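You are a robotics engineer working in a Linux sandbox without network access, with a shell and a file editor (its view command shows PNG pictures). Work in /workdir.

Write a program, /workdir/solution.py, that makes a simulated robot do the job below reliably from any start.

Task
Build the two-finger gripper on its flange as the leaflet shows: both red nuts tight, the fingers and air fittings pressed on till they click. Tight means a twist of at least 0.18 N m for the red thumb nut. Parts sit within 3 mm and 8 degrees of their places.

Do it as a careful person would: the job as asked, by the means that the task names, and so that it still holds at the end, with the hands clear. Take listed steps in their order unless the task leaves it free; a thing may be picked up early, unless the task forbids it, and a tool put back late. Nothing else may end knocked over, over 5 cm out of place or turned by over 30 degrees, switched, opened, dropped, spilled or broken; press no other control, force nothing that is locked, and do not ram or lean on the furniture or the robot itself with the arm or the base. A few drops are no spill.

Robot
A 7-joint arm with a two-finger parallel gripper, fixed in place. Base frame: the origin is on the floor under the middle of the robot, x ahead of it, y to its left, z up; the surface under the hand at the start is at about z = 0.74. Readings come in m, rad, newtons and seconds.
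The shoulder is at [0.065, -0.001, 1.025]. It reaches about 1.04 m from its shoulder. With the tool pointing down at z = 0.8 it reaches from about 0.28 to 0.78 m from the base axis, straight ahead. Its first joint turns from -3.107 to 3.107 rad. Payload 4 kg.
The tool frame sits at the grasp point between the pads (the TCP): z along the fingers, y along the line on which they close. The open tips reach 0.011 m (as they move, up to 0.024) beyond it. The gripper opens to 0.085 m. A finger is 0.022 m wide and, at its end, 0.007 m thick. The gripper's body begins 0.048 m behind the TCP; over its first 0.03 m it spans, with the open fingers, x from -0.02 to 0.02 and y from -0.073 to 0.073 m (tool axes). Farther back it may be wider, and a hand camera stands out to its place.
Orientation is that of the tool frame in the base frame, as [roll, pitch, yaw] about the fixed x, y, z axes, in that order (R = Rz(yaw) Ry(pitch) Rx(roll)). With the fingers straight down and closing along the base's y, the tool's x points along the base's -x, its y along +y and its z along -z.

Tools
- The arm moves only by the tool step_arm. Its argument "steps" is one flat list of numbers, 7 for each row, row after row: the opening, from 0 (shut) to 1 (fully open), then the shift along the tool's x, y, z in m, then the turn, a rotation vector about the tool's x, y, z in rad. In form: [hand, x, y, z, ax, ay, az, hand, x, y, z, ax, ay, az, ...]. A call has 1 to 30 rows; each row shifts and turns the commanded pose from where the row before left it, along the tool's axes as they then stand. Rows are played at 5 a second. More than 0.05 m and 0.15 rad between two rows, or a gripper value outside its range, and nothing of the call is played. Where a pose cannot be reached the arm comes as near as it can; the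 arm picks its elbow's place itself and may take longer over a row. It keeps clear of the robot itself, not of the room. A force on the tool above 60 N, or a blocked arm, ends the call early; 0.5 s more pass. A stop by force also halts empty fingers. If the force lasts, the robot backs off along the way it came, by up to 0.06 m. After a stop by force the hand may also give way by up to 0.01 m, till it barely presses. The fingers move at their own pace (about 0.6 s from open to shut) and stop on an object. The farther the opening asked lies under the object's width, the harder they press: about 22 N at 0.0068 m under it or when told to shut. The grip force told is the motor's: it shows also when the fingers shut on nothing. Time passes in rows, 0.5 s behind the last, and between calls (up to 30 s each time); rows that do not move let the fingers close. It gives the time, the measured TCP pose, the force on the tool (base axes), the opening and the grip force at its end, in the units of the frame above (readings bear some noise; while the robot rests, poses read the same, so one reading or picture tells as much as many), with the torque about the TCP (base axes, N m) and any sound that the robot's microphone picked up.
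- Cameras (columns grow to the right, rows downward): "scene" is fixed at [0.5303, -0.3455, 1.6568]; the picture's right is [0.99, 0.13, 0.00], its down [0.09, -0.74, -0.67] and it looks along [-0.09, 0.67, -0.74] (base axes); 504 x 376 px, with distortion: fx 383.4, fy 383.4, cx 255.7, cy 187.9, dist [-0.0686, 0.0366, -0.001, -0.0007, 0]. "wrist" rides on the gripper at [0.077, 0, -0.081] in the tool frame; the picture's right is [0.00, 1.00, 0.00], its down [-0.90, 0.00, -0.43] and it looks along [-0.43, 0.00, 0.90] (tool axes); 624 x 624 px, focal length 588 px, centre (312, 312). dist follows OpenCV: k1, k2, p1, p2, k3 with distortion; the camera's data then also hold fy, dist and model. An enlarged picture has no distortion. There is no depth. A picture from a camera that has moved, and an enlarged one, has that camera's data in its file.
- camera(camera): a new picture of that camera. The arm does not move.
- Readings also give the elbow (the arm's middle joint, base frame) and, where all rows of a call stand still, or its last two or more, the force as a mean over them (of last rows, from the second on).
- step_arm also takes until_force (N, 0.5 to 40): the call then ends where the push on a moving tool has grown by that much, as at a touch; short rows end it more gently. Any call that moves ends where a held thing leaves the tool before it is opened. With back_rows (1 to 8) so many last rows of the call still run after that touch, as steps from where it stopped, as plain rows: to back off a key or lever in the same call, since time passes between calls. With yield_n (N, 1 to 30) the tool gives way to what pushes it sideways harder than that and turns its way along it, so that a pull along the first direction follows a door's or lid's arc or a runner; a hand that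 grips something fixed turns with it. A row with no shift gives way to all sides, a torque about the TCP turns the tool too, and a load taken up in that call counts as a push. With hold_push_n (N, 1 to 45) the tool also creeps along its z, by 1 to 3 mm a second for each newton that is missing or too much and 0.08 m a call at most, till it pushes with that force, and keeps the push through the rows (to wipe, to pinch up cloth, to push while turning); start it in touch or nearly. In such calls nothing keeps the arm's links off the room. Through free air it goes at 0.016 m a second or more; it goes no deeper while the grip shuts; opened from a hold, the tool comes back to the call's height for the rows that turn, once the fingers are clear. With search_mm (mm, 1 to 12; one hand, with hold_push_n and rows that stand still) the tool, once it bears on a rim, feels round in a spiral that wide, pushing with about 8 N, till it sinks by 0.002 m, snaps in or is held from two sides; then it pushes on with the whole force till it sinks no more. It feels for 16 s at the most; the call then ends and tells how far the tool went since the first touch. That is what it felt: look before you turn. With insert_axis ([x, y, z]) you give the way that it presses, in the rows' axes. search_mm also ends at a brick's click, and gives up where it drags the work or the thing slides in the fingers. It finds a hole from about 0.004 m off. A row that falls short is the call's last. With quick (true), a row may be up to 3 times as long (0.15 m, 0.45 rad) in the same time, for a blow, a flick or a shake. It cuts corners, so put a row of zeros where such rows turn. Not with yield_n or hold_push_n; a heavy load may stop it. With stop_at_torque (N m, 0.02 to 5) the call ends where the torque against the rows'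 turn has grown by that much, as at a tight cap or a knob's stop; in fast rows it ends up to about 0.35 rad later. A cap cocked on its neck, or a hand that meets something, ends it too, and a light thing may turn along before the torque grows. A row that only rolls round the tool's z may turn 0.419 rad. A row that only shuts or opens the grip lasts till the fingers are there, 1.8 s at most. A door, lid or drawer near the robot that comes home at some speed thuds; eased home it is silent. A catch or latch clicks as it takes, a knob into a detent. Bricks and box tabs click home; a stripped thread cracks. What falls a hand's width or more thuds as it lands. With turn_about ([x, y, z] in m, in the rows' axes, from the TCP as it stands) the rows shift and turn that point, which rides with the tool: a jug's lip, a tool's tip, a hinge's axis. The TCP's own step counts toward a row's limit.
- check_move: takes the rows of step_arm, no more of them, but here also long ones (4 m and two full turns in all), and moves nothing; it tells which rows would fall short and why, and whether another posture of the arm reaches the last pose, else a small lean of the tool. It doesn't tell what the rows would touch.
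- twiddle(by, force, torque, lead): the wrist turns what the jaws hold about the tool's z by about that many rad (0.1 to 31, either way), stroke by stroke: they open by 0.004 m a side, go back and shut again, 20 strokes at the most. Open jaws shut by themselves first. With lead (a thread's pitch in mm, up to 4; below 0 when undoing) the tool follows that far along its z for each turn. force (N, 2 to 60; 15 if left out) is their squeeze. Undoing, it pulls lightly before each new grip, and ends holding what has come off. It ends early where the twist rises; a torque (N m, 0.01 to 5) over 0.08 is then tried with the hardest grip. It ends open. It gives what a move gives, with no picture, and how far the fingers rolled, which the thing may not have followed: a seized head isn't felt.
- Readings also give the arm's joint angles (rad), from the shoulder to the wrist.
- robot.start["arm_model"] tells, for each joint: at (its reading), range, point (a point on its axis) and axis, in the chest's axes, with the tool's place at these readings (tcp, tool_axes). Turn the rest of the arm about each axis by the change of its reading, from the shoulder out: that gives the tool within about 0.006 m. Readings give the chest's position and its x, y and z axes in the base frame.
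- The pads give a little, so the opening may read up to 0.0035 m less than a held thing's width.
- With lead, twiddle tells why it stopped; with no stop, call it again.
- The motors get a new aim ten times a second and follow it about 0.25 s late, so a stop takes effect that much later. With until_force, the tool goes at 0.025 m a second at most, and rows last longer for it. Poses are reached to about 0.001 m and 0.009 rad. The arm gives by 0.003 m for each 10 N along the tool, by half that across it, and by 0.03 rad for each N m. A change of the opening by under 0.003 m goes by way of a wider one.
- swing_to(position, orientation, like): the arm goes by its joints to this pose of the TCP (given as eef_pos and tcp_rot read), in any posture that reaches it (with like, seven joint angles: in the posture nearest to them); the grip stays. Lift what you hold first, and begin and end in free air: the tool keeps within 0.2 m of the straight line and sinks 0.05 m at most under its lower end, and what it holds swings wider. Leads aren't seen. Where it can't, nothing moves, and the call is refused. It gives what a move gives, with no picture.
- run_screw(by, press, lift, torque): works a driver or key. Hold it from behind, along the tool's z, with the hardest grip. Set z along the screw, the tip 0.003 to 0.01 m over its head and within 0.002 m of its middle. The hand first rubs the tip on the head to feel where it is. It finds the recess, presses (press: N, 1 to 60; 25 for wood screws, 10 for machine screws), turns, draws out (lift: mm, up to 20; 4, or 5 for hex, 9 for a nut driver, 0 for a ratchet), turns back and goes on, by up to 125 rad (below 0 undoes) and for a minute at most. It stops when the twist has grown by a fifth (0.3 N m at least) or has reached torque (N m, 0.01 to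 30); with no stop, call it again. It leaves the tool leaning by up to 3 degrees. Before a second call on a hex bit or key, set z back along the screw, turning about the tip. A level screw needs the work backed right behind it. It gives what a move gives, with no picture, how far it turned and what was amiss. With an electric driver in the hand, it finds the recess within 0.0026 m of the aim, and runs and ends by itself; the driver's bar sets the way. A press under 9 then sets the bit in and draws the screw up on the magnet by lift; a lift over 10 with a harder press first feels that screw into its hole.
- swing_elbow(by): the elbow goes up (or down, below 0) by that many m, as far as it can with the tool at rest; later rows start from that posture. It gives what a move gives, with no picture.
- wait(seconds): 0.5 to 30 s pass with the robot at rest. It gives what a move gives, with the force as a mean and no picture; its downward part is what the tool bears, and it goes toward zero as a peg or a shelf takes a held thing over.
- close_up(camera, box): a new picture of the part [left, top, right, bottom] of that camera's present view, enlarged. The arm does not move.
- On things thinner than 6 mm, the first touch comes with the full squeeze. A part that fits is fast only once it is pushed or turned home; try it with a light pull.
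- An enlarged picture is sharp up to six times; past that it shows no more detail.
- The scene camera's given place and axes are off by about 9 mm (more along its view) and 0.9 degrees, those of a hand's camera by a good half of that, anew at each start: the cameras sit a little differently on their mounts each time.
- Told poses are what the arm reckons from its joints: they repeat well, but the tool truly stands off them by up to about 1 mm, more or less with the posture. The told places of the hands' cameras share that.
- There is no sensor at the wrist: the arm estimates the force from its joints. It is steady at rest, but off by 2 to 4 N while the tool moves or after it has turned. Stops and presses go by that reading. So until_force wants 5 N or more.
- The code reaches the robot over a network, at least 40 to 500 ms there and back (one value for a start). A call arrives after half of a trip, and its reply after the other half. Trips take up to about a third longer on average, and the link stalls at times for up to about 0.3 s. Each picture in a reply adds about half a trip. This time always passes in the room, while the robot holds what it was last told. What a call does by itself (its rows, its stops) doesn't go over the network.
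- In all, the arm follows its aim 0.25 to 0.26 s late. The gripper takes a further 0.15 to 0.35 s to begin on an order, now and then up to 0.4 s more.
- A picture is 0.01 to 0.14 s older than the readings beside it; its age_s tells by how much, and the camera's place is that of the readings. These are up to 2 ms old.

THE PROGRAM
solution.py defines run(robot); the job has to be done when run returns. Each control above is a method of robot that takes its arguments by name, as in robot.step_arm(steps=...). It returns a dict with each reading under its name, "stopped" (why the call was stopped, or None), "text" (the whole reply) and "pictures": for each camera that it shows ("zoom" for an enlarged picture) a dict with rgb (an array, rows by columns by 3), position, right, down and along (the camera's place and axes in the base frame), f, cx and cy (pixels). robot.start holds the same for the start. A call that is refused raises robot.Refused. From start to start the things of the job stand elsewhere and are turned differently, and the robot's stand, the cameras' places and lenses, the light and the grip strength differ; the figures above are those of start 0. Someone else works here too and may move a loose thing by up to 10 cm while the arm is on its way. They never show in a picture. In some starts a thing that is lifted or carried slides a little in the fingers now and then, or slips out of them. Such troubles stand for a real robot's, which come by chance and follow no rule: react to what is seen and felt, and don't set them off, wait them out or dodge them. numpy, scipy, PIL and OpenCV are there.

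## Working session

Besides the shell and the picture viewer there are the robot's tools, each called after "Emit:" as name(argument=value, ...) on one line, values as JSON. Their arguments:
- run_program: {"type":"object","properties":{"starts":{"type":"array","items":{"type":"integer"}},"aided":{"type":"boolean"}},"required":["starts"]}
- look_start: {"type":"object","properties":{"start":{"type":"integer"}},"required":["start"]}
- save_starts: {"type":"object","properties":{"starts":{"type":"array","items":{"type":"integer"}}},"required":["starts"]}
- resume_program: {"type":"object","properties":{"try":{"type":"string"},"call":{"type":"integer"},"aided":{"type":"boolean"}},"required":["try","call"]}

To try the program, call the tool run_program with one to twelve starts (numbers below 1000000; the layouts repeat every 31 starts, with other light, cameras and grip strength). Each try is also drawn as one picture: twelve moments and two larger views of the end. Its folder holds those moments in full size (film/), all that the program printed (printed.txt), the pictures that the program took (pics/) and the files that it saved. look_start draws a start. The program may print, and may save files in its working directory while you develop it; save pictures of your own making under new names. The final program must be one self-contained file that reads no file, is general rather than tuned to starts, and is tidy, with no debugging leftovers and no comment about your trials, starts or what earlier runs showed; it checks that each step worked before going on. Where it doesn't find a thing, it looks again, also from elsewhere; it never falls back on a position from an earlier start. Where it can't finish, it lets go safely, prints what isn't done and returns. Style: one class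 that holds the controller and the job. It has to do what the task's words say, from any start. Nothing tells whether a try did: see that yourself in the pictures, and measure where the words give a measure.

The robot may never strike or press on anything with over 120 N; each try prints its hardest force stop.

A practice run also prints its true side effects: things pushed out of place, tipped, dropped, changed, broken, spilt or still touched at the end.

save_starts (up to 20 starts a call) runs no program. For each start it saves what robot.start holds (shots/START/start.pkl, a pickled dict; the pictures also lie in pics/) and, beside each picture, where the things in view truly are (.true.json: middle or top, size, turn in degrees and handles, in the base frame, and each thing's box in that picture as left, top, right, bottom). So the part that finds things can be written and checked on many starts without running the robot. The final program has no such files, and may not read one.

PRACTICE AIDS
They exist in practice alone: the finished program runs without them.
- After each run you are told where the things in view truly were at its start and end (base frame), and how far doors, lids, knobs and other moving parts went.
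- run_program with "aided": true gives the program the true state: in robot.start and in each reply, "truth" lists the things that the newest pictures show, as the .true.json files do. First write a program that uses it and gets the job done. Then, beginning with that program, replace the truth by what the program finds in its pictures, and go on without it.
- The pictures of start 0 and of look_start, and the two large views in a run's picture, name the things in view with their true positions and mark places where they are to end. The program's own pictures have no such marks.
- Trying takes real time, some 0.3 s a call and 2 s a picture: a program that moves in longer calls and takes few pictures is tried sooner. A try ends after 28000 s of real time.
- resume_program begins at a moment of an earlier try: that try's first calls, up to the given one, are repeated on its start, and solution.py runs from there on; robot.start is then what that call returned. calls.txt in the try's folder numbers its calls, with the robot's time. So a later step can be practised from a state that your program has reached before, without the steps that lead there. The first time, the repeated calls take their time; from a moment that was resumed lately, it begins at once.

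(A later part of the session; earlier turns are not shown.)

```bash
cd /workdir/dev; sed -n 280,286p e_job.py; echo ......; sed -n 518,870p e_job.py
```

```text
        shift = 45 * np.array([np.cos(2.4 * round_), np.sin(2.4 * round_)]) * (round_ > 0)
        views = [self.look_at(apply(self.base, (*shift + spot, -16))) for spot in SURVEY]
        earlier = [part for part in self.loose if not part.propped]
        self.table, self.loose, faint = chart(views, self.base), [], None
        needed = [step.name for step in LEAFLET[len(self.built):]] + ["block"]
        for name, about in PARTS.items():
            model, wanted, known = self.models[name], needed.count(name), self.things()
......
    # ----- handling

    def look_before(self, part, plan):
        """A close view of a part: from above the planned grip if that is steep enough."""
        ready = self.clear_above(part.place @ inverse(plan.hold.place)) if plan else None
        if ready is None or ready[2, 2] > -0.85:
            return self.look_at(apply(part.place, self.models[part.name].middle), 200)
        self.gap = 85.0
        self.travel(ready)
        return self.look()

    def inspect(self, part, view):
        """Updates the pose of a part on the table from a close view. True if it lies about as it was thought to."""
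        model, before, others = self.models[part.name], part.place, self.things(part)
        middle = apply(before, model.middle)
        spins = [0] if PARTS[part.name].period == ROUND and abs(before[2, 2]) > 0.99 else range(-9, 10, 3)
        guesses = [recognise(model, [turned_about(before, middle, spin * DEG * UP) for spin in spins], [view], 12, others),
                   *self.lying_at(part.name, (*middle[:2], TABLE), [view], others, self.rests[part.name])]
        guess = best_of(guesses)
        self.note("guess " + part.name + str([round(float(g.score), 2) for g in guesses]), guess, model, [view], before)  # DEV
        fits = []
        if guess.score > 0.55:
            views = self.closer(view, apply(guess.place, model.hull))
            spread = 2, 2, 0.05, 0.02 * DEG, 0.02 * DEG, 3 * DEG if len(spins) > 1 else FIXED
            fits = [fit(model, rival.place, views, others, spread=spread, prior=on_table(model, rival.place))
                    for rival in guesses if rival.score > guess.score - 0.2]
        found = max(fits, default=None, key=lambda result: (result.score - 0.45) * result.count
                    * (1.15 if np.linalg.norm(turn_between(before, result.place)) < 0.2 else 1))
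        if found: self.note("loose " + part.name + str([(round(float(g.score), 2), g.count) for g in fits]).replace(" ", ""), found, model, views, before)  # DEV
        if not found or found.score < 0.55:
            self.vain.append((part.name, middle))
            raise RuntimeError("it is not where it was seen")
        part.place = found.place
        return (np.linalg.norm(apply(part.place, model.middle) - middle) < 3
                and np.linalg.norm(turn_between(before, part.place)) < 0.1)

    def pick(self, part, hold):
        goal = part.place @ inverse(hold.place)
        self.gap = hold.gap
        if np.linalg.norm(goal[:2, 3] - self.aim[:2, 3]) > 15 or np.linalg.norm(turn_between(self.aim, goal)) > 0.15:
            self.travel(self.clear_above(goal))
        self.move(raised(goal, self.aim[2, 3] - goal[2, 3]), raised(goal, 30))
        if self.feel(goal, stride=4, force=10) and self.hand[2, 3] > goal[2, 3] + 2:
            raise RuntimeError("the fingers met something on their way down")
        self.grip(0)
        if abs(self.width - hold.width) > 2.5:
            raise RuntimeError("the fingers did not close on it")
        shift = apply(inverse(self.hand) @ part.place, hold.point) - apply(hold.place, hold.point)
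        hold.place = pose(shift[0], 0, shift[2]) @ hold.place
        self.held = hold
        self.loose = [other for other in self.loose if other is not part]

    def release(self, room):
        """Opens the fingers by so many mm and withdraws them upwards."""
        width, self.held = self.held.width, None
        self.grip(width + room)
        self.move(raised(self.aim, 20), self.clear_above(self.aim), stride=10)

    def measure(self):
        """Looks how the held part sits in the fingers, where it may have slid. The view, or None if unclear."""
        held, model, view = self.held, self.models[self.held.name], self.look()
        axes, place, others = self.hand[:3, :3], self.hand @ self.held.place, self.assembly()
        corners, pivot = apply(place, model.hull), apply(place, held.point)
        views = self.closer(view, np.vstack([corners + 4 * axes[:, 0], corners - 4 * axes[:, 0]]))
        unmoved = fit(model, place, views, others, spread=(1.5, FIXED, 0.1, FIXED, 2 * DEG, FIXED), axes=axes)
        slid = [unmoved]
        for depth in -6, -3, 0, 3, 6:
            places = [pose(*depth * view.camera[:3, 2]) @ turned_about(place, pivot, tilt * DEG * axes[:, 1])
                      for tilt in range(-30, 31, 5)]
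            slid += [fit(model, start, views, others, most=200, spread=(3, 0.5, 3, FIXED, 5 * DEG, FIXED), axes=axes)
                     for start in search(model, places, views[-1], 8, 0.5, level=False, keep=1)]
        spread = 1.5, 0.3, 0.1, 0.5 * DEG, 2 * DEG, DEG if PARTS[held.name].period > ROUND else FIXED
        found, slid = (fit(model, rough.place, views, others, 0.2, spread, axes) for rough in (unmoved, best_of(slid)))
        self.note("held " + held.name, found, model, views, place, axes)  # DEV
        if slid.score > found.score + 0.1:
            found = slid
            self.note("slid " + held.name, found, model, views, place, axes)  # DEV
        if found.score < 0.35:
            return None
        held.place = inverse(self.hand) @ found.place
        return view

    def park(self, plan=None):
        """Sets the held part down on a free spot of the table."""
        self.held.cost, name = 0.0, self.held.name
        plan = plan or self.plan_parking([self.held])
        if plan:
            place = plan.place
        else:
            place = hand_at(self.free_spots(self.models[name].radius)[0]) @ self.held.place
            place = on_table(self.models[name], place)
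        self.travel(raised(place, 30) @ inverse(self.held.place))
        self.measure()
        if self.awkward(place @ inverse(self.held.place), self.held.width + 10, self.obstacles()) == np.inf:
            place = on_table(self.models[name], self.hand @ self.held.place)
        self.move(raised(place, 15) @ inverse(self.held.place), stride=10)
        self.feel(raised(place, -10) @ inverse(self.held.place), force=6)
        self.release(10)
        self.loose.append(Record(name=name, place=place, propped=False))

    def rake(self, part):
        """Draws the nearer end of a part that is out of reach towards the robot, with the shut fingers."""
        model = self.models[part.name]
        dots, middle = apply(part.place, model.dots), apply(part.place, model.middle)
        outward, points = unit(np.r_[middle[:2], 0]), self.obstacles(middle, part)
        across, starts = (dots - middle) @ np.cross(UP, outward), []
        for share, lean in product((0.7, -0.7, 0.4, -0.4, 0), (35, 45, 55)):
            edge = dots[np.abs(across - share * np.abs(across).max()) < 8]
            behind = edge[(edge @ outward).argmax()] + 18 * outward
            hand = leaning_out(np.r_[behind[:2], TABLE + 6.7], lean * DEG) @ pose(z=5 - tip_reach(0))
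            starts.append((self.awkward(hand, 0, points) + lean / 10 + behind @ outward / 2 - 40 * abs(share), hand))
        cost, hand = min(starts, key=lambda start: start[0])
        if cost == np.inf:
            raise RuntimeError("the fingers cannot get at it")
        self.gap = 0.0
        self.travel(raised(hand, 40))
        if self.feel(hand, stride=3) and self.hand[2, 3] > hand[2, 3] + 2:
            raise RuntimeError("the fingers met something on their way down")
        self.feel(pose(*-55 * outward) @ hand, stride=4, force=15)
        self.move(pose(*5 * outward) @ self.aim, pose(*5 * outward) @ raised(self.aim, 60), stride=15)
        self.survey()

    def fetch(self, step):
        """Picks a part up so that it can go into its seat, after standing it up or moving it if need be."""
        for _ in range(12):
            parts = [part for part in self.loose if part.name == step.name]
            if not parts:
                raise RuntimeError("it was not found")
            plans = [(self.plan(part, step), part) for part in [part for part in parts if part.propped] or parts]
            plan, part = min(plans, key=lambda p: p[0].cost + 50 * (p[0].seat is None) if p[0] else np.inf)
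            self.planned(part, plan)  # DEV
            if not part.propped and not self.inspect(part, self.look_before(part, plan)):
                continue
            if not plan:
                self.rake(part)
                continue
            self.pick(part, plan.hold)
            self.move(raised(self.aim, 20), stride=10)
            if plan.seat is not None:
                return plan.seat
            self.park(plan)
        raise RuntimeError("no way was found to take it")

    def refit_host(self, host, view, others=()):
        """Sees where a part that can slide or turn in the housing stands now."""
        views = self.closer(view, apply(self.base @ host.place, self.models[host.name].hull))
        slide, spin = (0.4, 5 * DEG) if host.name == "pinion" else (2, 0.5 * DEG)
        found = self.refit_built(host, views, others, spread=(slide, 0.4, 0.1, 0.2 * DEG, 0.2 * DEG, spin))
        if found.score > 0.5 and found.count > 40:
            host.place = found.place

    def matched(self, step, seat):
        """The seat, shifted to suit the part that this one meshes with or goes on."""
        if step.host is None:
            return seat
        host = self.built[step.host]
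        if host.name == "pinion":
            return seat @ pose(-PITCH_RADIUS * wrap(yaw_of(host.place), 30 * DEG), -RACK_PLAY)
        return pose(*apply(host.place @ inverse(host.seat), seat[:3, 3])[:2] - seat[:2, 3]) @ seat

    def hand_for(self, seat, above=0.0):
        return self.base @ raised(seat, above) @ inverse(self.held.place)

    def height_over(self, seat):
        return apply(inverse(self.base @ seat) @ self.hand @ self.held.place, self.held.point)[2] - self.held.point[2]

    def press_home(self, step, seat):
        """Lowers the held part until it bears, and helps it on where that is safe. True if it went in."""
        drop, snaps = PARTS[step.name].drop, step.name in SNAPPING

        def is_in():
            return self.fast if snaps else self.height_over(seat) < (step.entry - 1.2 if step.name == "nut" else drop + 2)

        self.fast = False
        self.move(self.hand_for(seat, step.entry + 3), stride=5)
        self.feel(self.hand_for(seat, drop or -2.5))
        if not is_in() and step.name in ("dowel", "fitting", "sensor"):
            self.inserted(step, seat, "spiral", self.height_over(seat))  # DEV
            self.read(self.robot.step_arm(steps=[0.0] * 14, hold_push_n=14 if snaps else 8, search_mm=2.5,
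                                          insert_axis=(-self.hand[2, :3]).tolist()))
            self.aim = self.hand
        for force in (12, 18) if step.name not in ("rack", "nut") else ():
            if not is_in() and self.height_over(seat) < step.entry - 1.5:
                self.inserted(step, seat, f"push {force}", self.height_over(seat))  # DEV
                self.feel(self.hand_for(seat, drop or -8), force=force)
        return is_in()

    def insert(self, step, seat):
        """Puts the held part into its seat; after each miss it looks again and aims a little aside."""
        misses = []
        while len(misses) < 7:
            self.travel(self.hand_for(seat, step.entry + 12))
            view, part = self.measure(), [(self.models[step.name], self.hand @ self.held.place)]
            if not view:
                raise RuntimeError("it cannot be made out between the fingers")
            self.refit_base(view, part)
            if step.host is not None:
                self.refit_host(self.built[step.host], view, part)
            target = self.matched(step, seat)
            if self.seating_cost(self.held, raised(target, 1.5), step.entry, self.obstacles(self.hand[:3, 3])) == np.inf:
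                raise RuntimeError("it has slid too far in the fingers")
            aside = likeliest_offset(misses)
            done = self.press_home(step, pose(*aside) @ target)
            self.inserted(step, pose(*aside) @ target, aside, self.height_over(seat))  # DEV
            offset = apply(inverse(self.base) @ self.hand @ self.held.place, self.held.point) - apply(target, self.held.point)
            if done:
                if abs(offset[0] + target[0, 3] - seat[0, 3]) > {"rack": 0.7, "finger": 1.8}.get(step.name, np.inf):
                    self.feel(self.hand_for(seat, 0.7 * (step.name == "rack")), stride=0.7)
                    return seat
                return target
            misses.append(offset[:2])
            self.move(raised(self.aim, step.entry + 5 - self.height_over(seat)), stride=5)
        raise RuntimeError("it does not go in")

    def tighten(self, seat):
        """Turns the nut down until the twist is well over what counts as tight; else takes it off again.

        The hand drifts while it turns, so it is set round the nut afresh whenever it is open.
        """
        centre = apply(self.base @ seat, (5 + tip_reach(self.held.width)) * UP)
        for by in [31] * 12 + [-31] * 12:
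            if self.width > self.held.width + 3:
                self.feel(hand_at(centre, roll=attitude(self.aim)[1]), stride=2)
            elif by < 0:
                break
            self.read(self.robot.twiddle(by=by, force=15, torque=0.25 if by > 0 else 0.6, lead=float(np.sign(by))))
            self.aim, self.gap = self.hand, self.width
            if self.width < self.held.width / 2:
                raise RuntimeError("it slipped out of the fingers")
            if by > 0 and "torque asked for" in str(self.reply["stopped"]):
                return
        self.grip(0)
        raise RuntimeError("it does not get tight")

    def is_home(self, name, place, seat):
        """Whether a part at a pose, given in the flange's axes, sits in the seat."""
        model, error = self.models[name], inverse(seat) @ place
        return ((np.abs(apply(error, model.middle) - model.middle) < (2.5, 2.5, 4)).all() and error[2, 2] > np.cos(6 * DEG)
                and abs(wrap(yaw_of(error), PARTS[name].period * DEG)) < 7.6 * DEG)

    def is_seated(self, part, view):
        """Fits a part that was put in, and tells whether it sits in its place."""
        self.refit_base(view)
        corners = apply(self.base @ raised(part.place, 2), self.models[part.name].hull)
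        found = self.refit_built(part, self.closer(view, corners))
        seated = found.score > 0.55 and self.is_home(part.name, found.place, part.seat)
        if seated:
            part.place = found.place
        return seated

    # ----- the steps

    def lying_in_seat(self, step):
        """The loose part of a step that has come to lie in its seat, or a nut on its stud; else None."""
        heights = (0, 5) if step.name == "nut" else (0,) if self.fast or step.name not in SNAPPING else ()
        for part, height in product(self.loose, heights):
            if part.name == step.name and self.is_home(part.name, inverse(self.base) @ part.place, raised(step.seat, height)):
                return part
        return None

    def put_in(self, step):
        """Fetches the part of a step, puts it in, and checks that it sits there."""
        there = self.lying_in_seat(step)
        if there and step.name != "nut":
            self.loose = [other for other in self.loose if other is not there]
            return self.built.append(Record(name=step.name, seat=step.seat, place=inverse(self.base) @ there.place))
        if step.name in ("housing", "finger"):
            view = self.look_at(apply(self.base, (0, 0, 20)), 220)
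            self.refit_base(view)
            if step.host is not None:
                self.refit_host(self.built[step.host], view)
        if there:
            there.place = self.base @ step.seat
            plan = self.plan_seating(self.holds(there), step)
            if not plan:
                raise RuntimeError("the fingers cannot get at it")
            self.pick(there, plan.hold)
        seat = step.seat if there else self.fetch(step)
        part = Record(name=step.name, seat=seat, place=seat if there else self.insert(step, seat))
        if step.name == "nut":
            self.tighten(seat)
        self.built.append(part)
        self.release(5)
        if step.name == "nut":
            self.unwind()
        self.grip(85)
        if not self.is_seated(part, self.look()) and not any(
                self.is_seated(part, view) for view in self.look_round(apply(self.base, seat[:3, 3]))):
            self.built.pop()
            raise RuntimeError("it does not sit in its place")

    def recover(self):
        """Gets clear after a trouble, and sets down what is still in the hand."""
        if self.held and self.width < self.held.width / 2:
            self.held = None
        if not self.held:
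            self.grip(self.width + 6)
        self.straighten()
        if self.held:
            self.park()

    def do(self, number):
        """Does a step of the leaflet; after a trouble it gets clear, looks again and starts anew."""
        self.fast = False
        for attempt in range(ATTEMPTS):
            try:
                if attempt:
                    self.recover()
                    self.survey(attempt)
                if len(self.built) == number:
                    self.put_in(LEAFLET[number])
                return
            except (RuntimeError, self.robot.Refused) as trouble:
                print(f"Step {number + 1}, {LEAFLET[number].name}: {trouble}")
                self.shunned.append(self.goal)
        raise RuntimeError(f"the {LEAFLET[number].name} could not be fitted")

    def withdraw(self):
        """Lets go of what is held, on the table if that can be done, and takes the hand clear."""
        for _ in range(3):
            with suppress(RuntimeError, self.robot.Refused):
                self.recover()
                return self.move(raised(self.aim, max(0, TABLE + 220 - self.aim[2, 3])))
        with suppress(RuntimeError, self.robot.Refused):
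            if self.held:
                self.feel(raised(self.aim, TABLE - self.aim[2, 3]), stride=3)
                self.release(10)

    def review(self):
        """Looks at the finished gripper, and names the outer parts that are not seen in their places."""
        doubtful = [part for part in self.built if part.name not in ("housing", "pinion", "rack", "dowel")]
        for side in (-60, -60), (60, -60), (0, 70):
            if doubtful:
                view = self.look_at(apply(self.base, (*side, 30)), 260)
                doubtful = [part for part in doubtful if not self.is_seated(part, view)]
        if doubtful:
            print(f"Not seen in place at the end: {', '.join(part.name for part in doubtful)}.")

    def run(self):
        try:
            self.find_flange()
            self.survey()
            for number in range(len(LEAFLET)):
                self.do(number)
            self.review()
        except (RuntimeError, self.robot.Refused) as trouble:
            left = ", ".join(step.name for step in LEAFLET[len(self.built):]) or "none"
            print(f"Stopped: {trouble}. Parts not fitted: {left}.")
        self.withdraw()


def run(robot):
    Builder(robot).run()
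```

```bash
cd /workdir/dev; cat d_vision.py d2_find.py
```

```text
# ---------------------------------------------------------------- pictures

FIXED = 3e-5  # the spread of a coordinate that a fit may not change


def told_camera(picture):
    axes = Rotation.from_matrix(np.c_[picture["right"], picture["down"], picture["along"]]).as_matrix()
    return frame(axes, np.array(picture["position"]) * 1000)


def view_of(picture, camera):
    return Record(rgb=np.ascontiguousarray(picture["rgb"]), f=picture["f"], camera=camera, cache={}, fingers=[],
                  centre=np.array([picture["cx"], picture["cy"]]) - 0.5)


def project(view, points):
    local = apply(inverse(view.camera), points)
    return view.f * local[..., :2] / np.maximum(local[..., 2:], 1.0) + view.centre


def rays_of(view, pixels):
    flat = (np.asarray(pixels, float) - view.centre) / view.f
    return unit(np.concatenate([flat, np.ones_like(flat[..., :1])], -1) @ view.camera[:3, :3].T)


def on_plane(view, pixels, z):
    rays, eye = rays_of(view, pixels), view.camera[:3, 3]
    return eye + rays * (z - eye[2]) / np.minimum(rays[..., 2:], -0.05)


def within(view, pixels, margin=0):
    return ((pixels >= margin) & (pixels <= np.array(view.rgb.shape[1::-1]) - 1 - margin)).all(-1)


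def blurred(view, sigma):
    return cv2.GaussianBlur(view.rgb.astype("f4"), (0, 0), sigma)


def sample(image, pixels):
    pixels = pixels.astype("f4")
    return cv2.remap(image, pixels[..., 0], pixels[..., 1], cv2.INTER_LINEAR, borderMode=cv2.BORDER_REPLICATE)


def seen_edges(model, place, view, others=(), most=500, tolerance=0.25):
    """Edge points and directions of a model (in its own axes) that the view shows."""
    eye = view.camera[:3, 3]
    sight = model.round.points - apply(inverse(place), eye)
    rim = (sight * model.round.face_a).sum(1) * (sight * model.round.face_b).sum(1) < 0
    points = np.vstack([model.sharp.points, model.round.points[rim]])
    along = np.vstack([model.sharp.along, model.round.along[rim]])
    world = apply(place, points)
    rays = unit(world - eye)
    slanted = np.linalg.norm(np.cross(along @ place[:3, :3].T, rays), axis=1) > 0.25
    keep = np.flatnonzero(within(view, project(view, world), 3) & slanted)
    keep = keep[np.unique(np.linspace(0, len(keep) - 1, min(len(keep), 2 * most)).astype(int))]
    for body, at in [(model, place), *view.fingers, *others]:
        free = cast(body, at, eye, rays[keep])[0] > np.linalg.norm(world[keep] - eye, axis=1) - tolerance
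        keep = keep[free]
    return points[keep], along[keep]


def edge_normals(view, world, along):
    pixels = project(view, world)
    return pixels, unit(project(view, world + 0.1 * along) - pixels)[:, ::-1] * [1, -1]


def edge_peaks(view, pixels, normals, step, reach=9):
    """Offsets (px) and strengths (0 to 1) of the sharp steps of colour across each edge point."""
    offsets = np.arange(-reach - 2, reach + 3) * step
    line = pixels[:, None] + offsets[:, None] * normals[:, None]
    if ("blur", step) not in view.cache:
        view.cache["blur", step] = (256 * blurred(view, 0.7 * step)).astype("u2")
    tangent = normals[:, None, ::-1] * [1, -1]
    profile = np.mean([sample(view.cache["blur", step], line + k * step * tangent) for k in (-1.5, 0, 1.5)], 0) / 256
    change = np.linalg.norm(profile[:, 2:] - profile[:, :-2], axis=2)
    left, top, right = change[:, :-2], change[:, 1:-1], change[:, 2:]
    peak = (top > left) & (top >= right) & within(view, line[:, 2:-2], 1)
    bend = np.maximum(2 * top - left - right, 1e-6)
    sharp = np.maximum(np.minimum(top, 3 * bend) - 3.5 / np.sqrt(step), 0)
    strength = peak * sharp / (sharp + 3 + 0.08 * profile[:, 2:-2].mean(2))
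    return offsets[2:-2] + np.where(peak, 0.5 * step * (right - left) / bend, 0), strength


def nearest_peak(offsets, strength, predicted, width):
    miss = offsets - predicted[:, None]
    weight = strength * np.exp(-0.5 * (miss / width) ** 2)
    rows, best = np.arange(len(miss)), weight.argmax(1)
    return miss[rows, best], weight[rows, best]


def fit(model, place, views, others=(), slack=2.0, spread=(5, 5, 1, 0.2 * DEG, 0.2 * DEG, 10 * DEG),
        axes=np.eye(3), prior=None, most=500):
    """Fits the model's edges to the views, from a pose that is up to slack mm off.

    spread holds the deviations (three shifts, three turns, in axes) from the prior pose to expect.
    The result has the pose, the share of the edges that were found (score), their count and the
    uncertainty that is left.
    """
    prior = place if prior is None else prior
    stiffness = 1 / np.square(spread)
    scales = [v.f / np.linalg.norm(apply(place, model.middle) - v.camera[:3, 3]) for v in views]
    stages = int(np.clip(np.ceil(np.log2(slack * max(scales) / 4)), 0, 4))
    result = Record(place=place, score=0.0, count=0, doubt=np.array(spread, float))
    for stage in [*range(stages, -1, -1), 0]:
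        data = []
        for view, scale in zip(views, scales):
            step = 2.0 ** max(0, round(stage + np.log2(scale / max(scales))))
            points, along = seen_edges(model, place, view, others, most)
            if len(points):
                pixels, normals = edge_normals(view, apply(place, points), along @ place[:3, :3].T)
                data.append((view, step, points, pixels, normals, *edge_peaks(view, pixels, normals, step)))
        if not data:
            return result
        for width in (1.5, 1.0, 0.8) if result.count and not stage else (4, 3, 2.2, 1.6, 1.2, 1.0):
            middle = apply(place, model.middle)
            normal = np.diag(stiffness)
            pull = -stiffness * np.r_[(middle - apply(prior, model.middle)) @ axes, turn_between(prior, place) @ axes]
            found = []
            for view, step, points, pixels, normals, offsets, strength in data:
                world = apply(place, points)
                now = project(view, world)
                predicted = ((now - pixels) * normals).sum(1)
                miss, weight = nearest_peak(offsets, strength, predicted, width * step)
                found.append(np.minimum(1, 3 * nearest_peak(offsets, strength, predicted, 1.2 * step)[1]))
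                depth = (world - view.camera[:3, 3]) @ view.camera[:3, 2]
                shift = np.c_[view.f * normals, -((now - view.centre) * normals).sum(1)] / depth[:, None]
                shift = shift @ view.camera[:3, :3].T
                rows = np.c_[shift @ axes, np.cross(world - middle, shift) @ axes]
                weight = weight * min(1, 40 / len(points)) / (0.6 * width * step) ** 2
                normal = normal + rows.T @ (weight[:, None] * rows)
                pull = pull + rows.T @ (weight * miss)
            change = np.linalg.solve(normal, pull)
            place = pose(*axes @ change[:3]) @ turned_about(place, middle, axes @ change[3:])
        found = np.concatenate(found)
        result = Record(place=place, score=found.mean(), count=len(found), doubt=np.sqrt(np.diag(np.linalg.inv(normal))))
    return result


def edge_maps(view, step):
    """For eight directions, how much of a sharp edge there is near each pixel of a view shrunk by step."""
    if ("maps", step) not in view.cache:
        small = cv2.resize(view.rgb.astype("f4"), None, fx=1 / step, fy=1 / step, interpolation=cv2.INTER_AREA)
        fine, wide = cv2.GaussianBlur(small, (0, 0), 0.8), cv2.GaussianBlur(small, (0, 0), 2.5)
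        detail = fine - 0.8 * wide
        dx, dy = cv2.Sobel(detail, -1, 1, 0) / 4, cv2.Sobel(detail, -1, 0, 1) / 4
        xx, xy, yy = (dx * dx).sum(2), (dx * dy).sum(2), (dy * dy).sum(2)
        angle = np.arctan2(2 * xy, xx - yy) / 2
        sharp = np.sqrt(xx + yy)
        crest = sharp > 0.6 * cv2.dilate(sharp, np.ones((5, 5)))
        sharp = np.maximum(sharp - 3 / np.sqrt(step), 0)
        strength = crest * sharp / (sharp + 2 + 0.04 * fine.mean(2))
        maps = [strength * np.cos(angle - k * np.pi / 8) ** 8 for k in range(8)]
        view.cache["maps", step] = np.array([75 * m + 175 * cv2.dilate(m, np.ones((3, 3))) for m in maps], "u1")
    return view.cache["maps", step]


def search(model, places, view, reach, grain=1.0, others=(), level=True, keep=3):
    """Tries each pose shifted by up to reach mm, in steps of about grain mm: the best few poses.

    A level shift keeps the height; otherwise it is across the line of sight.
    """
    eye = view.camera[:3, 3]
    scale = view.f / np.linalg.norm(apply(places[0], model.middle) - eye)
    step = int(np.clip(round(grain * scale), 1, 12))
    span = int(np.ceil(reach * scale / step))
    maps = np.pad(edge_maps(view, step), ((0, 0), (span, span), (span, span)))
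    windows = np.lib.stride_tricks.sliding_window_view(maps, (2 * span + 1, 2 * span + 1), (1, 2))
    found = []
    for place in places:
        points, along = seen_edges(model, place, view, others, most=120)
        if len(points) < 12:
            continue
        pixels, normals = edge_normals(view, apply(place, points), along @ place[:3, :3].T)
        u, v = np.minimum((pixels + 0.5) // step, np.array(windows.shape[2:0:-1]) - 1).astype(int).T
        direction = np.round(np.arctan2(normals[:, 1], normals[:, 0]) * 8 / np.pi).astype(int) % 8
        score = windows[direction, v, u].sum(0, "i4") / (len(points) + 8)
        shift = (np.array(np.unravel_index(score.argmax(), score.shape))[::-1] - span) * step
        middle = apply(place, model.middle)
        pixel = project(view, middle) + shift
        moved = on_plane(view, pixel, middle[2]) if level else eye + rays_of(view, pixel) * np.linalg.norm(middle - eye)
        found.append((score.max(), pose(*(moved - middle)) @ place))
    return [place for _, place in sorted(found, key=lambda f: -f[0])[:keep]]




# ---------------------------------------------------------- finding things

HUES = {"red": (-20, 11), "orange": (11, 29), "brass": (29, 62), "green": (85, 175), "blue": (195, 245)}
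ROUND = 15  # the period, in degrees, that is given to a round part
CELL = 2.0
CHART_CORNER = np.array([-540.0, -320.0])


def brush(size):
    return cv2.getStructuringElement(cv2.MORPH_ELLIPSE, (int(size) | 1, int(size) | 1))


def morph(mask, how, size):
    return cv2.morphologyEx(mask.astype("u1"), how, brush(size)) > 0


def shades(view):
    """Masks of each colour, with the table as white, of what has sharp edges (busy) and of the fingers."""
    if "shades" not in view.cache:
        image, soft = blurred(view, 1.2), blurred(view, 3.0)
        pixels = image[::4, ::4].reshape(-1, 3)
        white = np.median(pixels[pixels.min(1) > 0.7 * np.percentile(pixels.min(1), 90)], 0)
        hue, saturation, value = cv2.split(cv2.cvtColor(image / white, cv2.COLOR_RGB2HSV))
        hue, vivid = (hue + 60) % 360 - 60, (saturation > 0.22) & (value > 0.3)
        masks = {name: vivid & (low <= hue) & (hue < high) for name, (low, high) in HUES.items()}
        masks.update(black=~vivid & (value < 0.38), steel=~vivid & (value > 0.33), grey=~vivid & (value < 0.7))
        masks["sharp"] = np.abs(image - soft).max(2) > 2.5 + 0.012 * soft.max(2)
        masks["busy"] = morph(morph(masks["sharp"], cv2.MORPH_DILATE, 3), cv2.MORPH_CLOSE, 27)
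        coarse = np.stack(np.meshgrid(np.arange(0, hue.shape[1], 4), np.arange(0, hue.shape[0], 4)), -1)
        hit = np.zeros(coarse.shape[:2], bool)
        for body, at in view.fingers:
            hit |= cast(body, at, view.camera[:3, 3], rays_of(view, coarse).reshape(-1, 3))[1].reshape(hit.shape) != ""
        masks["fingers"] = cv2.resize(morph(hit, cv2.MORPH_DILATE, 7).astype("u1"), hue.shape[::-1]) > 0
        view.cache["shades"] = masks
    return view.cache["shades"]


def lookup(mask, pixels):
    column, row = np.moveaxis(np.clip(pixels + 0.5, 0, np.array(mask.shape[::-1]) - 1).astype(int), -1, 0)
    return mask[row, column]


def shows(view, points):
    pixels = project(view, points)
    return within(view, pixels) & ~lookup(shades(view)["fingers"], pixels)


def spot_flange(view):
    """Where a dark oblong of the flange's size lies on light ground: how clearly, and its rough pose."""
    x, y = np.mgrid[-400:1000:4.0, -900:900:4.0]
    pixels = project(view, np.stack([x, y, np.full_like(x, TABLE + 16)], -1))
    grey, shown = sample(view.rgb, pixels).mean(2), within(view, pixels)
    light = np.where(shown, np.clip(4 * grey / np.percentile(grey[shown], 85) - 2, 0, 1), 0.5).astype("f4")
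    u, v = np.mgrid[-35:36, -35:36] * 4.0
    found = []
    for yaw in np.arange(0, 180, 4) * DEG:
        outside = np.maximum(np.abs(u * np.cos(yaw) + v * np.sin(yaw)) - 100, np.abs(v * np.cos(yaw) - u * np.sin(yaw)) - 56)
        inner, ring = outside < -4, (outside > 10) & (outside < 30)
        contrast = cv2.filter2D(light, -1, ring / ring.sum() - inner / inner.sum())
        found.append((contrast.max(), x.flat[contrast.argmax()], y.flat[contrast.argmax()], yaw))
    contrast, x, y, yaw = max(found)
    faces_robot = np.sin(azimuth((x, y)) - yaw) > 0
    return contrast, pose(x, y, TABLE + 16, yaw if faces_robot else yaw - np.pi) @ pose(y=10)


def chart(views, base):
    """A map of the table round the flange: for each cell, the share of the views with each shade there."""
    x, y = np.mgrid[CHART_CORNER[0]:700:CELL, CHART_CORNER[1]:380:CELL]
    cells = apply(base, np.stack([x, y, np.full_like(x, TABLE + 10 - base[2, 3])], -1))
    seen, sums = np.zeros(x.shape), {}
    for view in views:
        pixels, shown, masks = project(view, cells), shows(view, cells), dict(shades(view))
        masks["steel"] = morph(masks["steel"], cv2.MORPH_ERODE, 13) & masks["busy"]
        seen += shown
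        for name, mask in masks.items():
            sums[name] = sums.get(name, 0) + (shown & lookup(mask, pixels))
    shares = {name: (total / np.maximum(seen, 1)).astype("f4") for name, total in sums.items()}
    light = morph((seen > 0) & (shares["grey"] < 0.5), cv2.MORPH_OPEN, 10 / CELL)
    labels = ndimage.label(light)[0]
    rim = cv2.convexHull(cv2.findNonZero((labels == np.bincount(labels[light], minlength=1).argmax()).astype("u1")))
    top = (cv2.fillConvexPoly(np.zeros(x.shape, "u1"), rim, 1) > 0) & (seen > 0)
    return Record(cells=cells, top=top, base=base, behind=y > 0, shares={name: shares[name] * top for name in shares})


def footprints(table, things, margin):
    """The cells of the chart that lie within margin of the things."""
    mask = np.zeros(table.top.shape, "u1")
    for model, place in things:
        corners = (apply(inverse(table.base) @ place, model.hull)[:, :2] - CHART_CORNER) / CELL
        cv2.fillConvexPoly(mask, cv2.convexHull(np.round(corners[:, ::-1]).astype("i4")), 1)
    return morph(mask, cv2.MORPH_DILATE, 2 * margin / CELL)


def taken(table, known):
    """The cells where something other than bare table or a known thing shows."""
    return ((table.shares["busy"] > 0.4) | (table.shares["black"] > 0.5)) & ~footprints(table, known, 12)


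def bulky(table, known):
    """The cells of unknown things that are bigger than any part."""
    return morph(morph(taken(table, known), cv2.MORPH_CLOSE, 14 / CELL), cv2.MORPH_OPEN, 50 / CELL)


def furniture(table, known):
    """Points on the bulky things behind the work: the leaflet, which leans back, and the valves."""
    big = morph(bulky(table, known) & table.behind, cv2.MORPH_OPEN, 40 / CELL)
    labels, count = ndimage.label(big | cv2.morphologyEx(big.astype("u1"), cv2.MORPH_CLOSE, np.ones((45, 1))) & table.top)
    points = [np.zeros((0, 3))]
    for label in range(1, count + 1):
        rows, columns = np.nonzero(labels == label)
        if np.ptp(rows) * CELL > 300:
            x = np.unique(rows)[20:-20]
            foot = np.polyfit(x, [columns[rows == r].min() for r in x], 1)
            x, z = (a.ravel() for a in np.mgrid[rows.min():rows.max():4, 0:270:8.0])
            corner = np.c_[x, np.polyval(foot, x) + z * np.tan(30 * DEG) / CELL] * CELL + CHART_CORNER
            points.append(apply(table.base, np.c_[corner, z + TABLE - table.base[2, 3]]))
        else:
            cells = table.cells[::4, ::4][morph(labels == label, cv2.MORPH_DILATE, 80 / CELL)[::4, ::4]]
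            points += [cells + z * UP for z in range(0, 130, 20)]
    return np.vstack(points)


def colour_match(model, place, view, others=()):
    """How well the view has the model's colours inside its outline, and has them not just outside."""
    corners, eye = project(view, apply(place, model.hull)), view.camera[:3, 3]
    low, high = corners.min(0), corners.max(0)
    pixels = np.stack(np.meshgrid(*np.linspace(low - (high - low) / 6, high + (high - low) / 6, 36).T), -1)
    rays = rays_of(view, pixels).reshape(-1, 3)
    distance, colour = (a.reshape(36, 36) for a in cast(model, place, eye, rays))
    usable = within(view, pixels) & ~lookup(shades(view)["fingers"], pixels)
    for body, at in others:
        usable &= cast(body, at, eye, rays)[0].reshape(36, 36) >= np.minimum(distance, 1e6) - 1
    inside = ndimage.binary_erosion(colour != "") & usable
    outside = ~ndimage.binary_dilation(colour != "", iterations=2) & usable
    right, spilt = np.zeros((2, 36, 36), bool)
    for name in set(colour[inside]):
        there = lookup(shades(view)[name], pixels)
        right |= there & (colour == name)
        spilt |= there & (name != "steel")
    return (right & inside).sum() / max(inside.sum(), 1) * (1 - (spilt & outside).sum() / max(outside.sum(), 1))


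def lying(model, down):
    """The pose in which a model touches z = 0 with one of its directions down and its middle over the origin."""
    turned = frame(Rotation.align_vectors([-UP], [down])[0].as_matrix())
    return pose(*-apply(turned, model.middle)[:2], -apply(turned, model.hull)[:, 2].min()) @ turned


def distinct(downs, period):
    """The directions, less those that are near an earlier one once the part's symmetry is allowed for."""
    kept = np.zeros((0, 3))
    for down in downs:
        if all((kept @ apply(pose(yaw=yaw * DEG), down) < 0.95).all() for yaw in range(0, 360, period)):
            kept = np.vstack([kept, down])
    return kept


def is_reversible(model):
    """Whether a part is the same upside down."""
    flipped = turned_about(pose(), model.middle, (np.pi, 0, 0))
    return (colour_at(model, model.inner) == colour_at(model, apply(flipped, model.inner))).mean() > 0.95


def resting_poses(model, period):
    """The ways in which a part can come to lie on level ground. The first is upright."""
    weight, faces = model.inner.mean(0), ConvexHull(model.hull).equations
    heights = -faces[:, :3] @ weight - faces[:, 3]
    feet = weight + heights[:, None] * faces[:, :3]
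    steady = ((feet @ faces[:, :3].T + faces[:, 3]).max(1) < 0.02) & (heights < 2.5 * heights.min())
    steady &= faces[:, 2] < (0.9 if is_reversible(model) else 2)
    downs = [-UP, *faces[steady, :3][np.argsort(heights[steady])]]
    if period == ROUND:
        downs = [np.array([np.hypot(x, y), 0, z]) for x, y, z in downs]
    return [lying(model, down) for down in distinct(downs, period)]


def all_round(spot, rest, period, step):
    """A resting pose on the spot, at every turn that makes a difference."""
    return [pose(*spot, yaw * DEG) @ rest for yaw in range(0, period if abs(rest[2, 2]) > 0.99 else 360, step)]


def on_table(model, place):
    return raised(place, TABLE - apply(place, model.hull)[:, 2].min())


def best_of(results):
    return max(results, key=lambda result: result.score)


def overlap(model, place, others):
    """The share of a thing's material that would lie within the table or the others."""
    points = apply(place, model.inner[:150])
    sunk = points[:, 2] < TABLE - 1
    for body, at in others:
        if np.linalg.norm(apply(at, body.middle) - points.mean(0)) < body.radius + model.radius:
            sunk |= colour_at(body, apply(inverse(at), points)) != ""
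    return sunk.mean()


def recognise(model, places, views, reach, others=(), propped=False):
    """The best fit, by edges and colours, of a thing that lies within reach of one of the poses.

    The height and tilt of a propped thing are not known; else they are those of the poses.
    """
    middle, corners = apply(places[0], model.middle), apply(places[0], model.hull)
    views = sorted((view for view in views if shows(view, middle)), key=lambda view: np.linalg.norm(
        project(view, middle) - view.centre) - 600 * shows(view, corners).mean())[:3]
    spread = (4, 4, 5, 12 * DEG, 12 * DEG, 8 * DEG) if propped else (4, 4, 0.05, 0.05 * DEG, 0.05 * DEG, 6 * DEG)
    found = [Record(place=places[0], score=0.0)]
    grain, keep = max(1, model.radius / 30), max(3, min(12, len(places) // 40))
    for place in search(model, places, views[0], reach, grain, others, keep=keep) if views else []:
        result = fit(model, place, views, others, max(2 + 2 * propped, model.radius / 12), spread, most=150)
        result.score *= np.mean([colour_match(model, result.place, view, others) for view in views])
        result.score *= max(shows(view, apply(result.place, model.hull)).mean() for view in views) ** 0.5
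        result.score *= min(1, result.count / 40) * np.clip(1.2 - 2 * overlap(model, result.place, others), 0, 1)
        found.append(result)
    return best_of(found)


def likely_spots(table, colours, radius, known, most):
    """The points of the chart where a patch of the colours and about the radius lies, alone or against a bulky thing."""
    share = sum(table.shares[name] for name in colours) * ~footprints(table, known, 5)
    size, big, spots = radius / 3 / CELL, bulky(table, known) & (radius < 50), []
    for patches in share, share * ~big:
        heat = cv2.GaussianBlur(patches, (0, 0), size) - 0.9 * cv2.GaussianBlur(patches, (0, 0), 2.5 * size)
        peaks = (heat == ndimage.maximum_filter(heat, int(4 * size) | 1)) & (heat > 0.02)
        peaks &= ~morph(big, cv2.MORPH_ERODE, 14 / CELL)
        spots += [spot for spot in table.cells[peaks][np.argsort(-heat[peaks])][:most]
                  if all(np.linalg.norm(spot - other) > 5 for other in spots)]
    return spots


def odd_spots(table, near, views, known, radius):
    """The points over the near cells, best first, where the views have edges that the known things do not explain."""
    grid = table.cells[near] + np.arange(0, 65, 8)[:, None, None] * UP
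    total, count = np.zeros((2, *grid.shape[:2]))
    for view in views:
        explained = np.zeros(view.rgb.shape[:2], bool)
        for model, place in known:
            edges = apply(place, seen_edges(model, place, view, most=1500)[0])
            explained[tuple(np.round(project(view, edges)).astype(int).T[::-1])] = True
        odd = shades(view)["sharp"] & ~morph(explained, cv2.MORPH_DILATE, 9)
        scale = view.f / (view.camera[2, 3] - TABLE)
        density = cv2.GaussianBlur(odd.astype("f4"), (0, 0), scale * min(radius, 20) / 2)
        shown = shows(view, grid)
        total += shown * np.sqrt(lookup(density, project(view, grid)))
        count += shown
    heat = np.zeros((len(grid), *near.shape), "f4")
    heat[:, near] = total / (count + 0.3)
    peaks = ((heat == ndimage.maximum_filter(heat, (11, 15, 15))) & (heat > 0))[:, near]
    return grid[peaks][np.argsort(-heat[:, near][peaks])]
```

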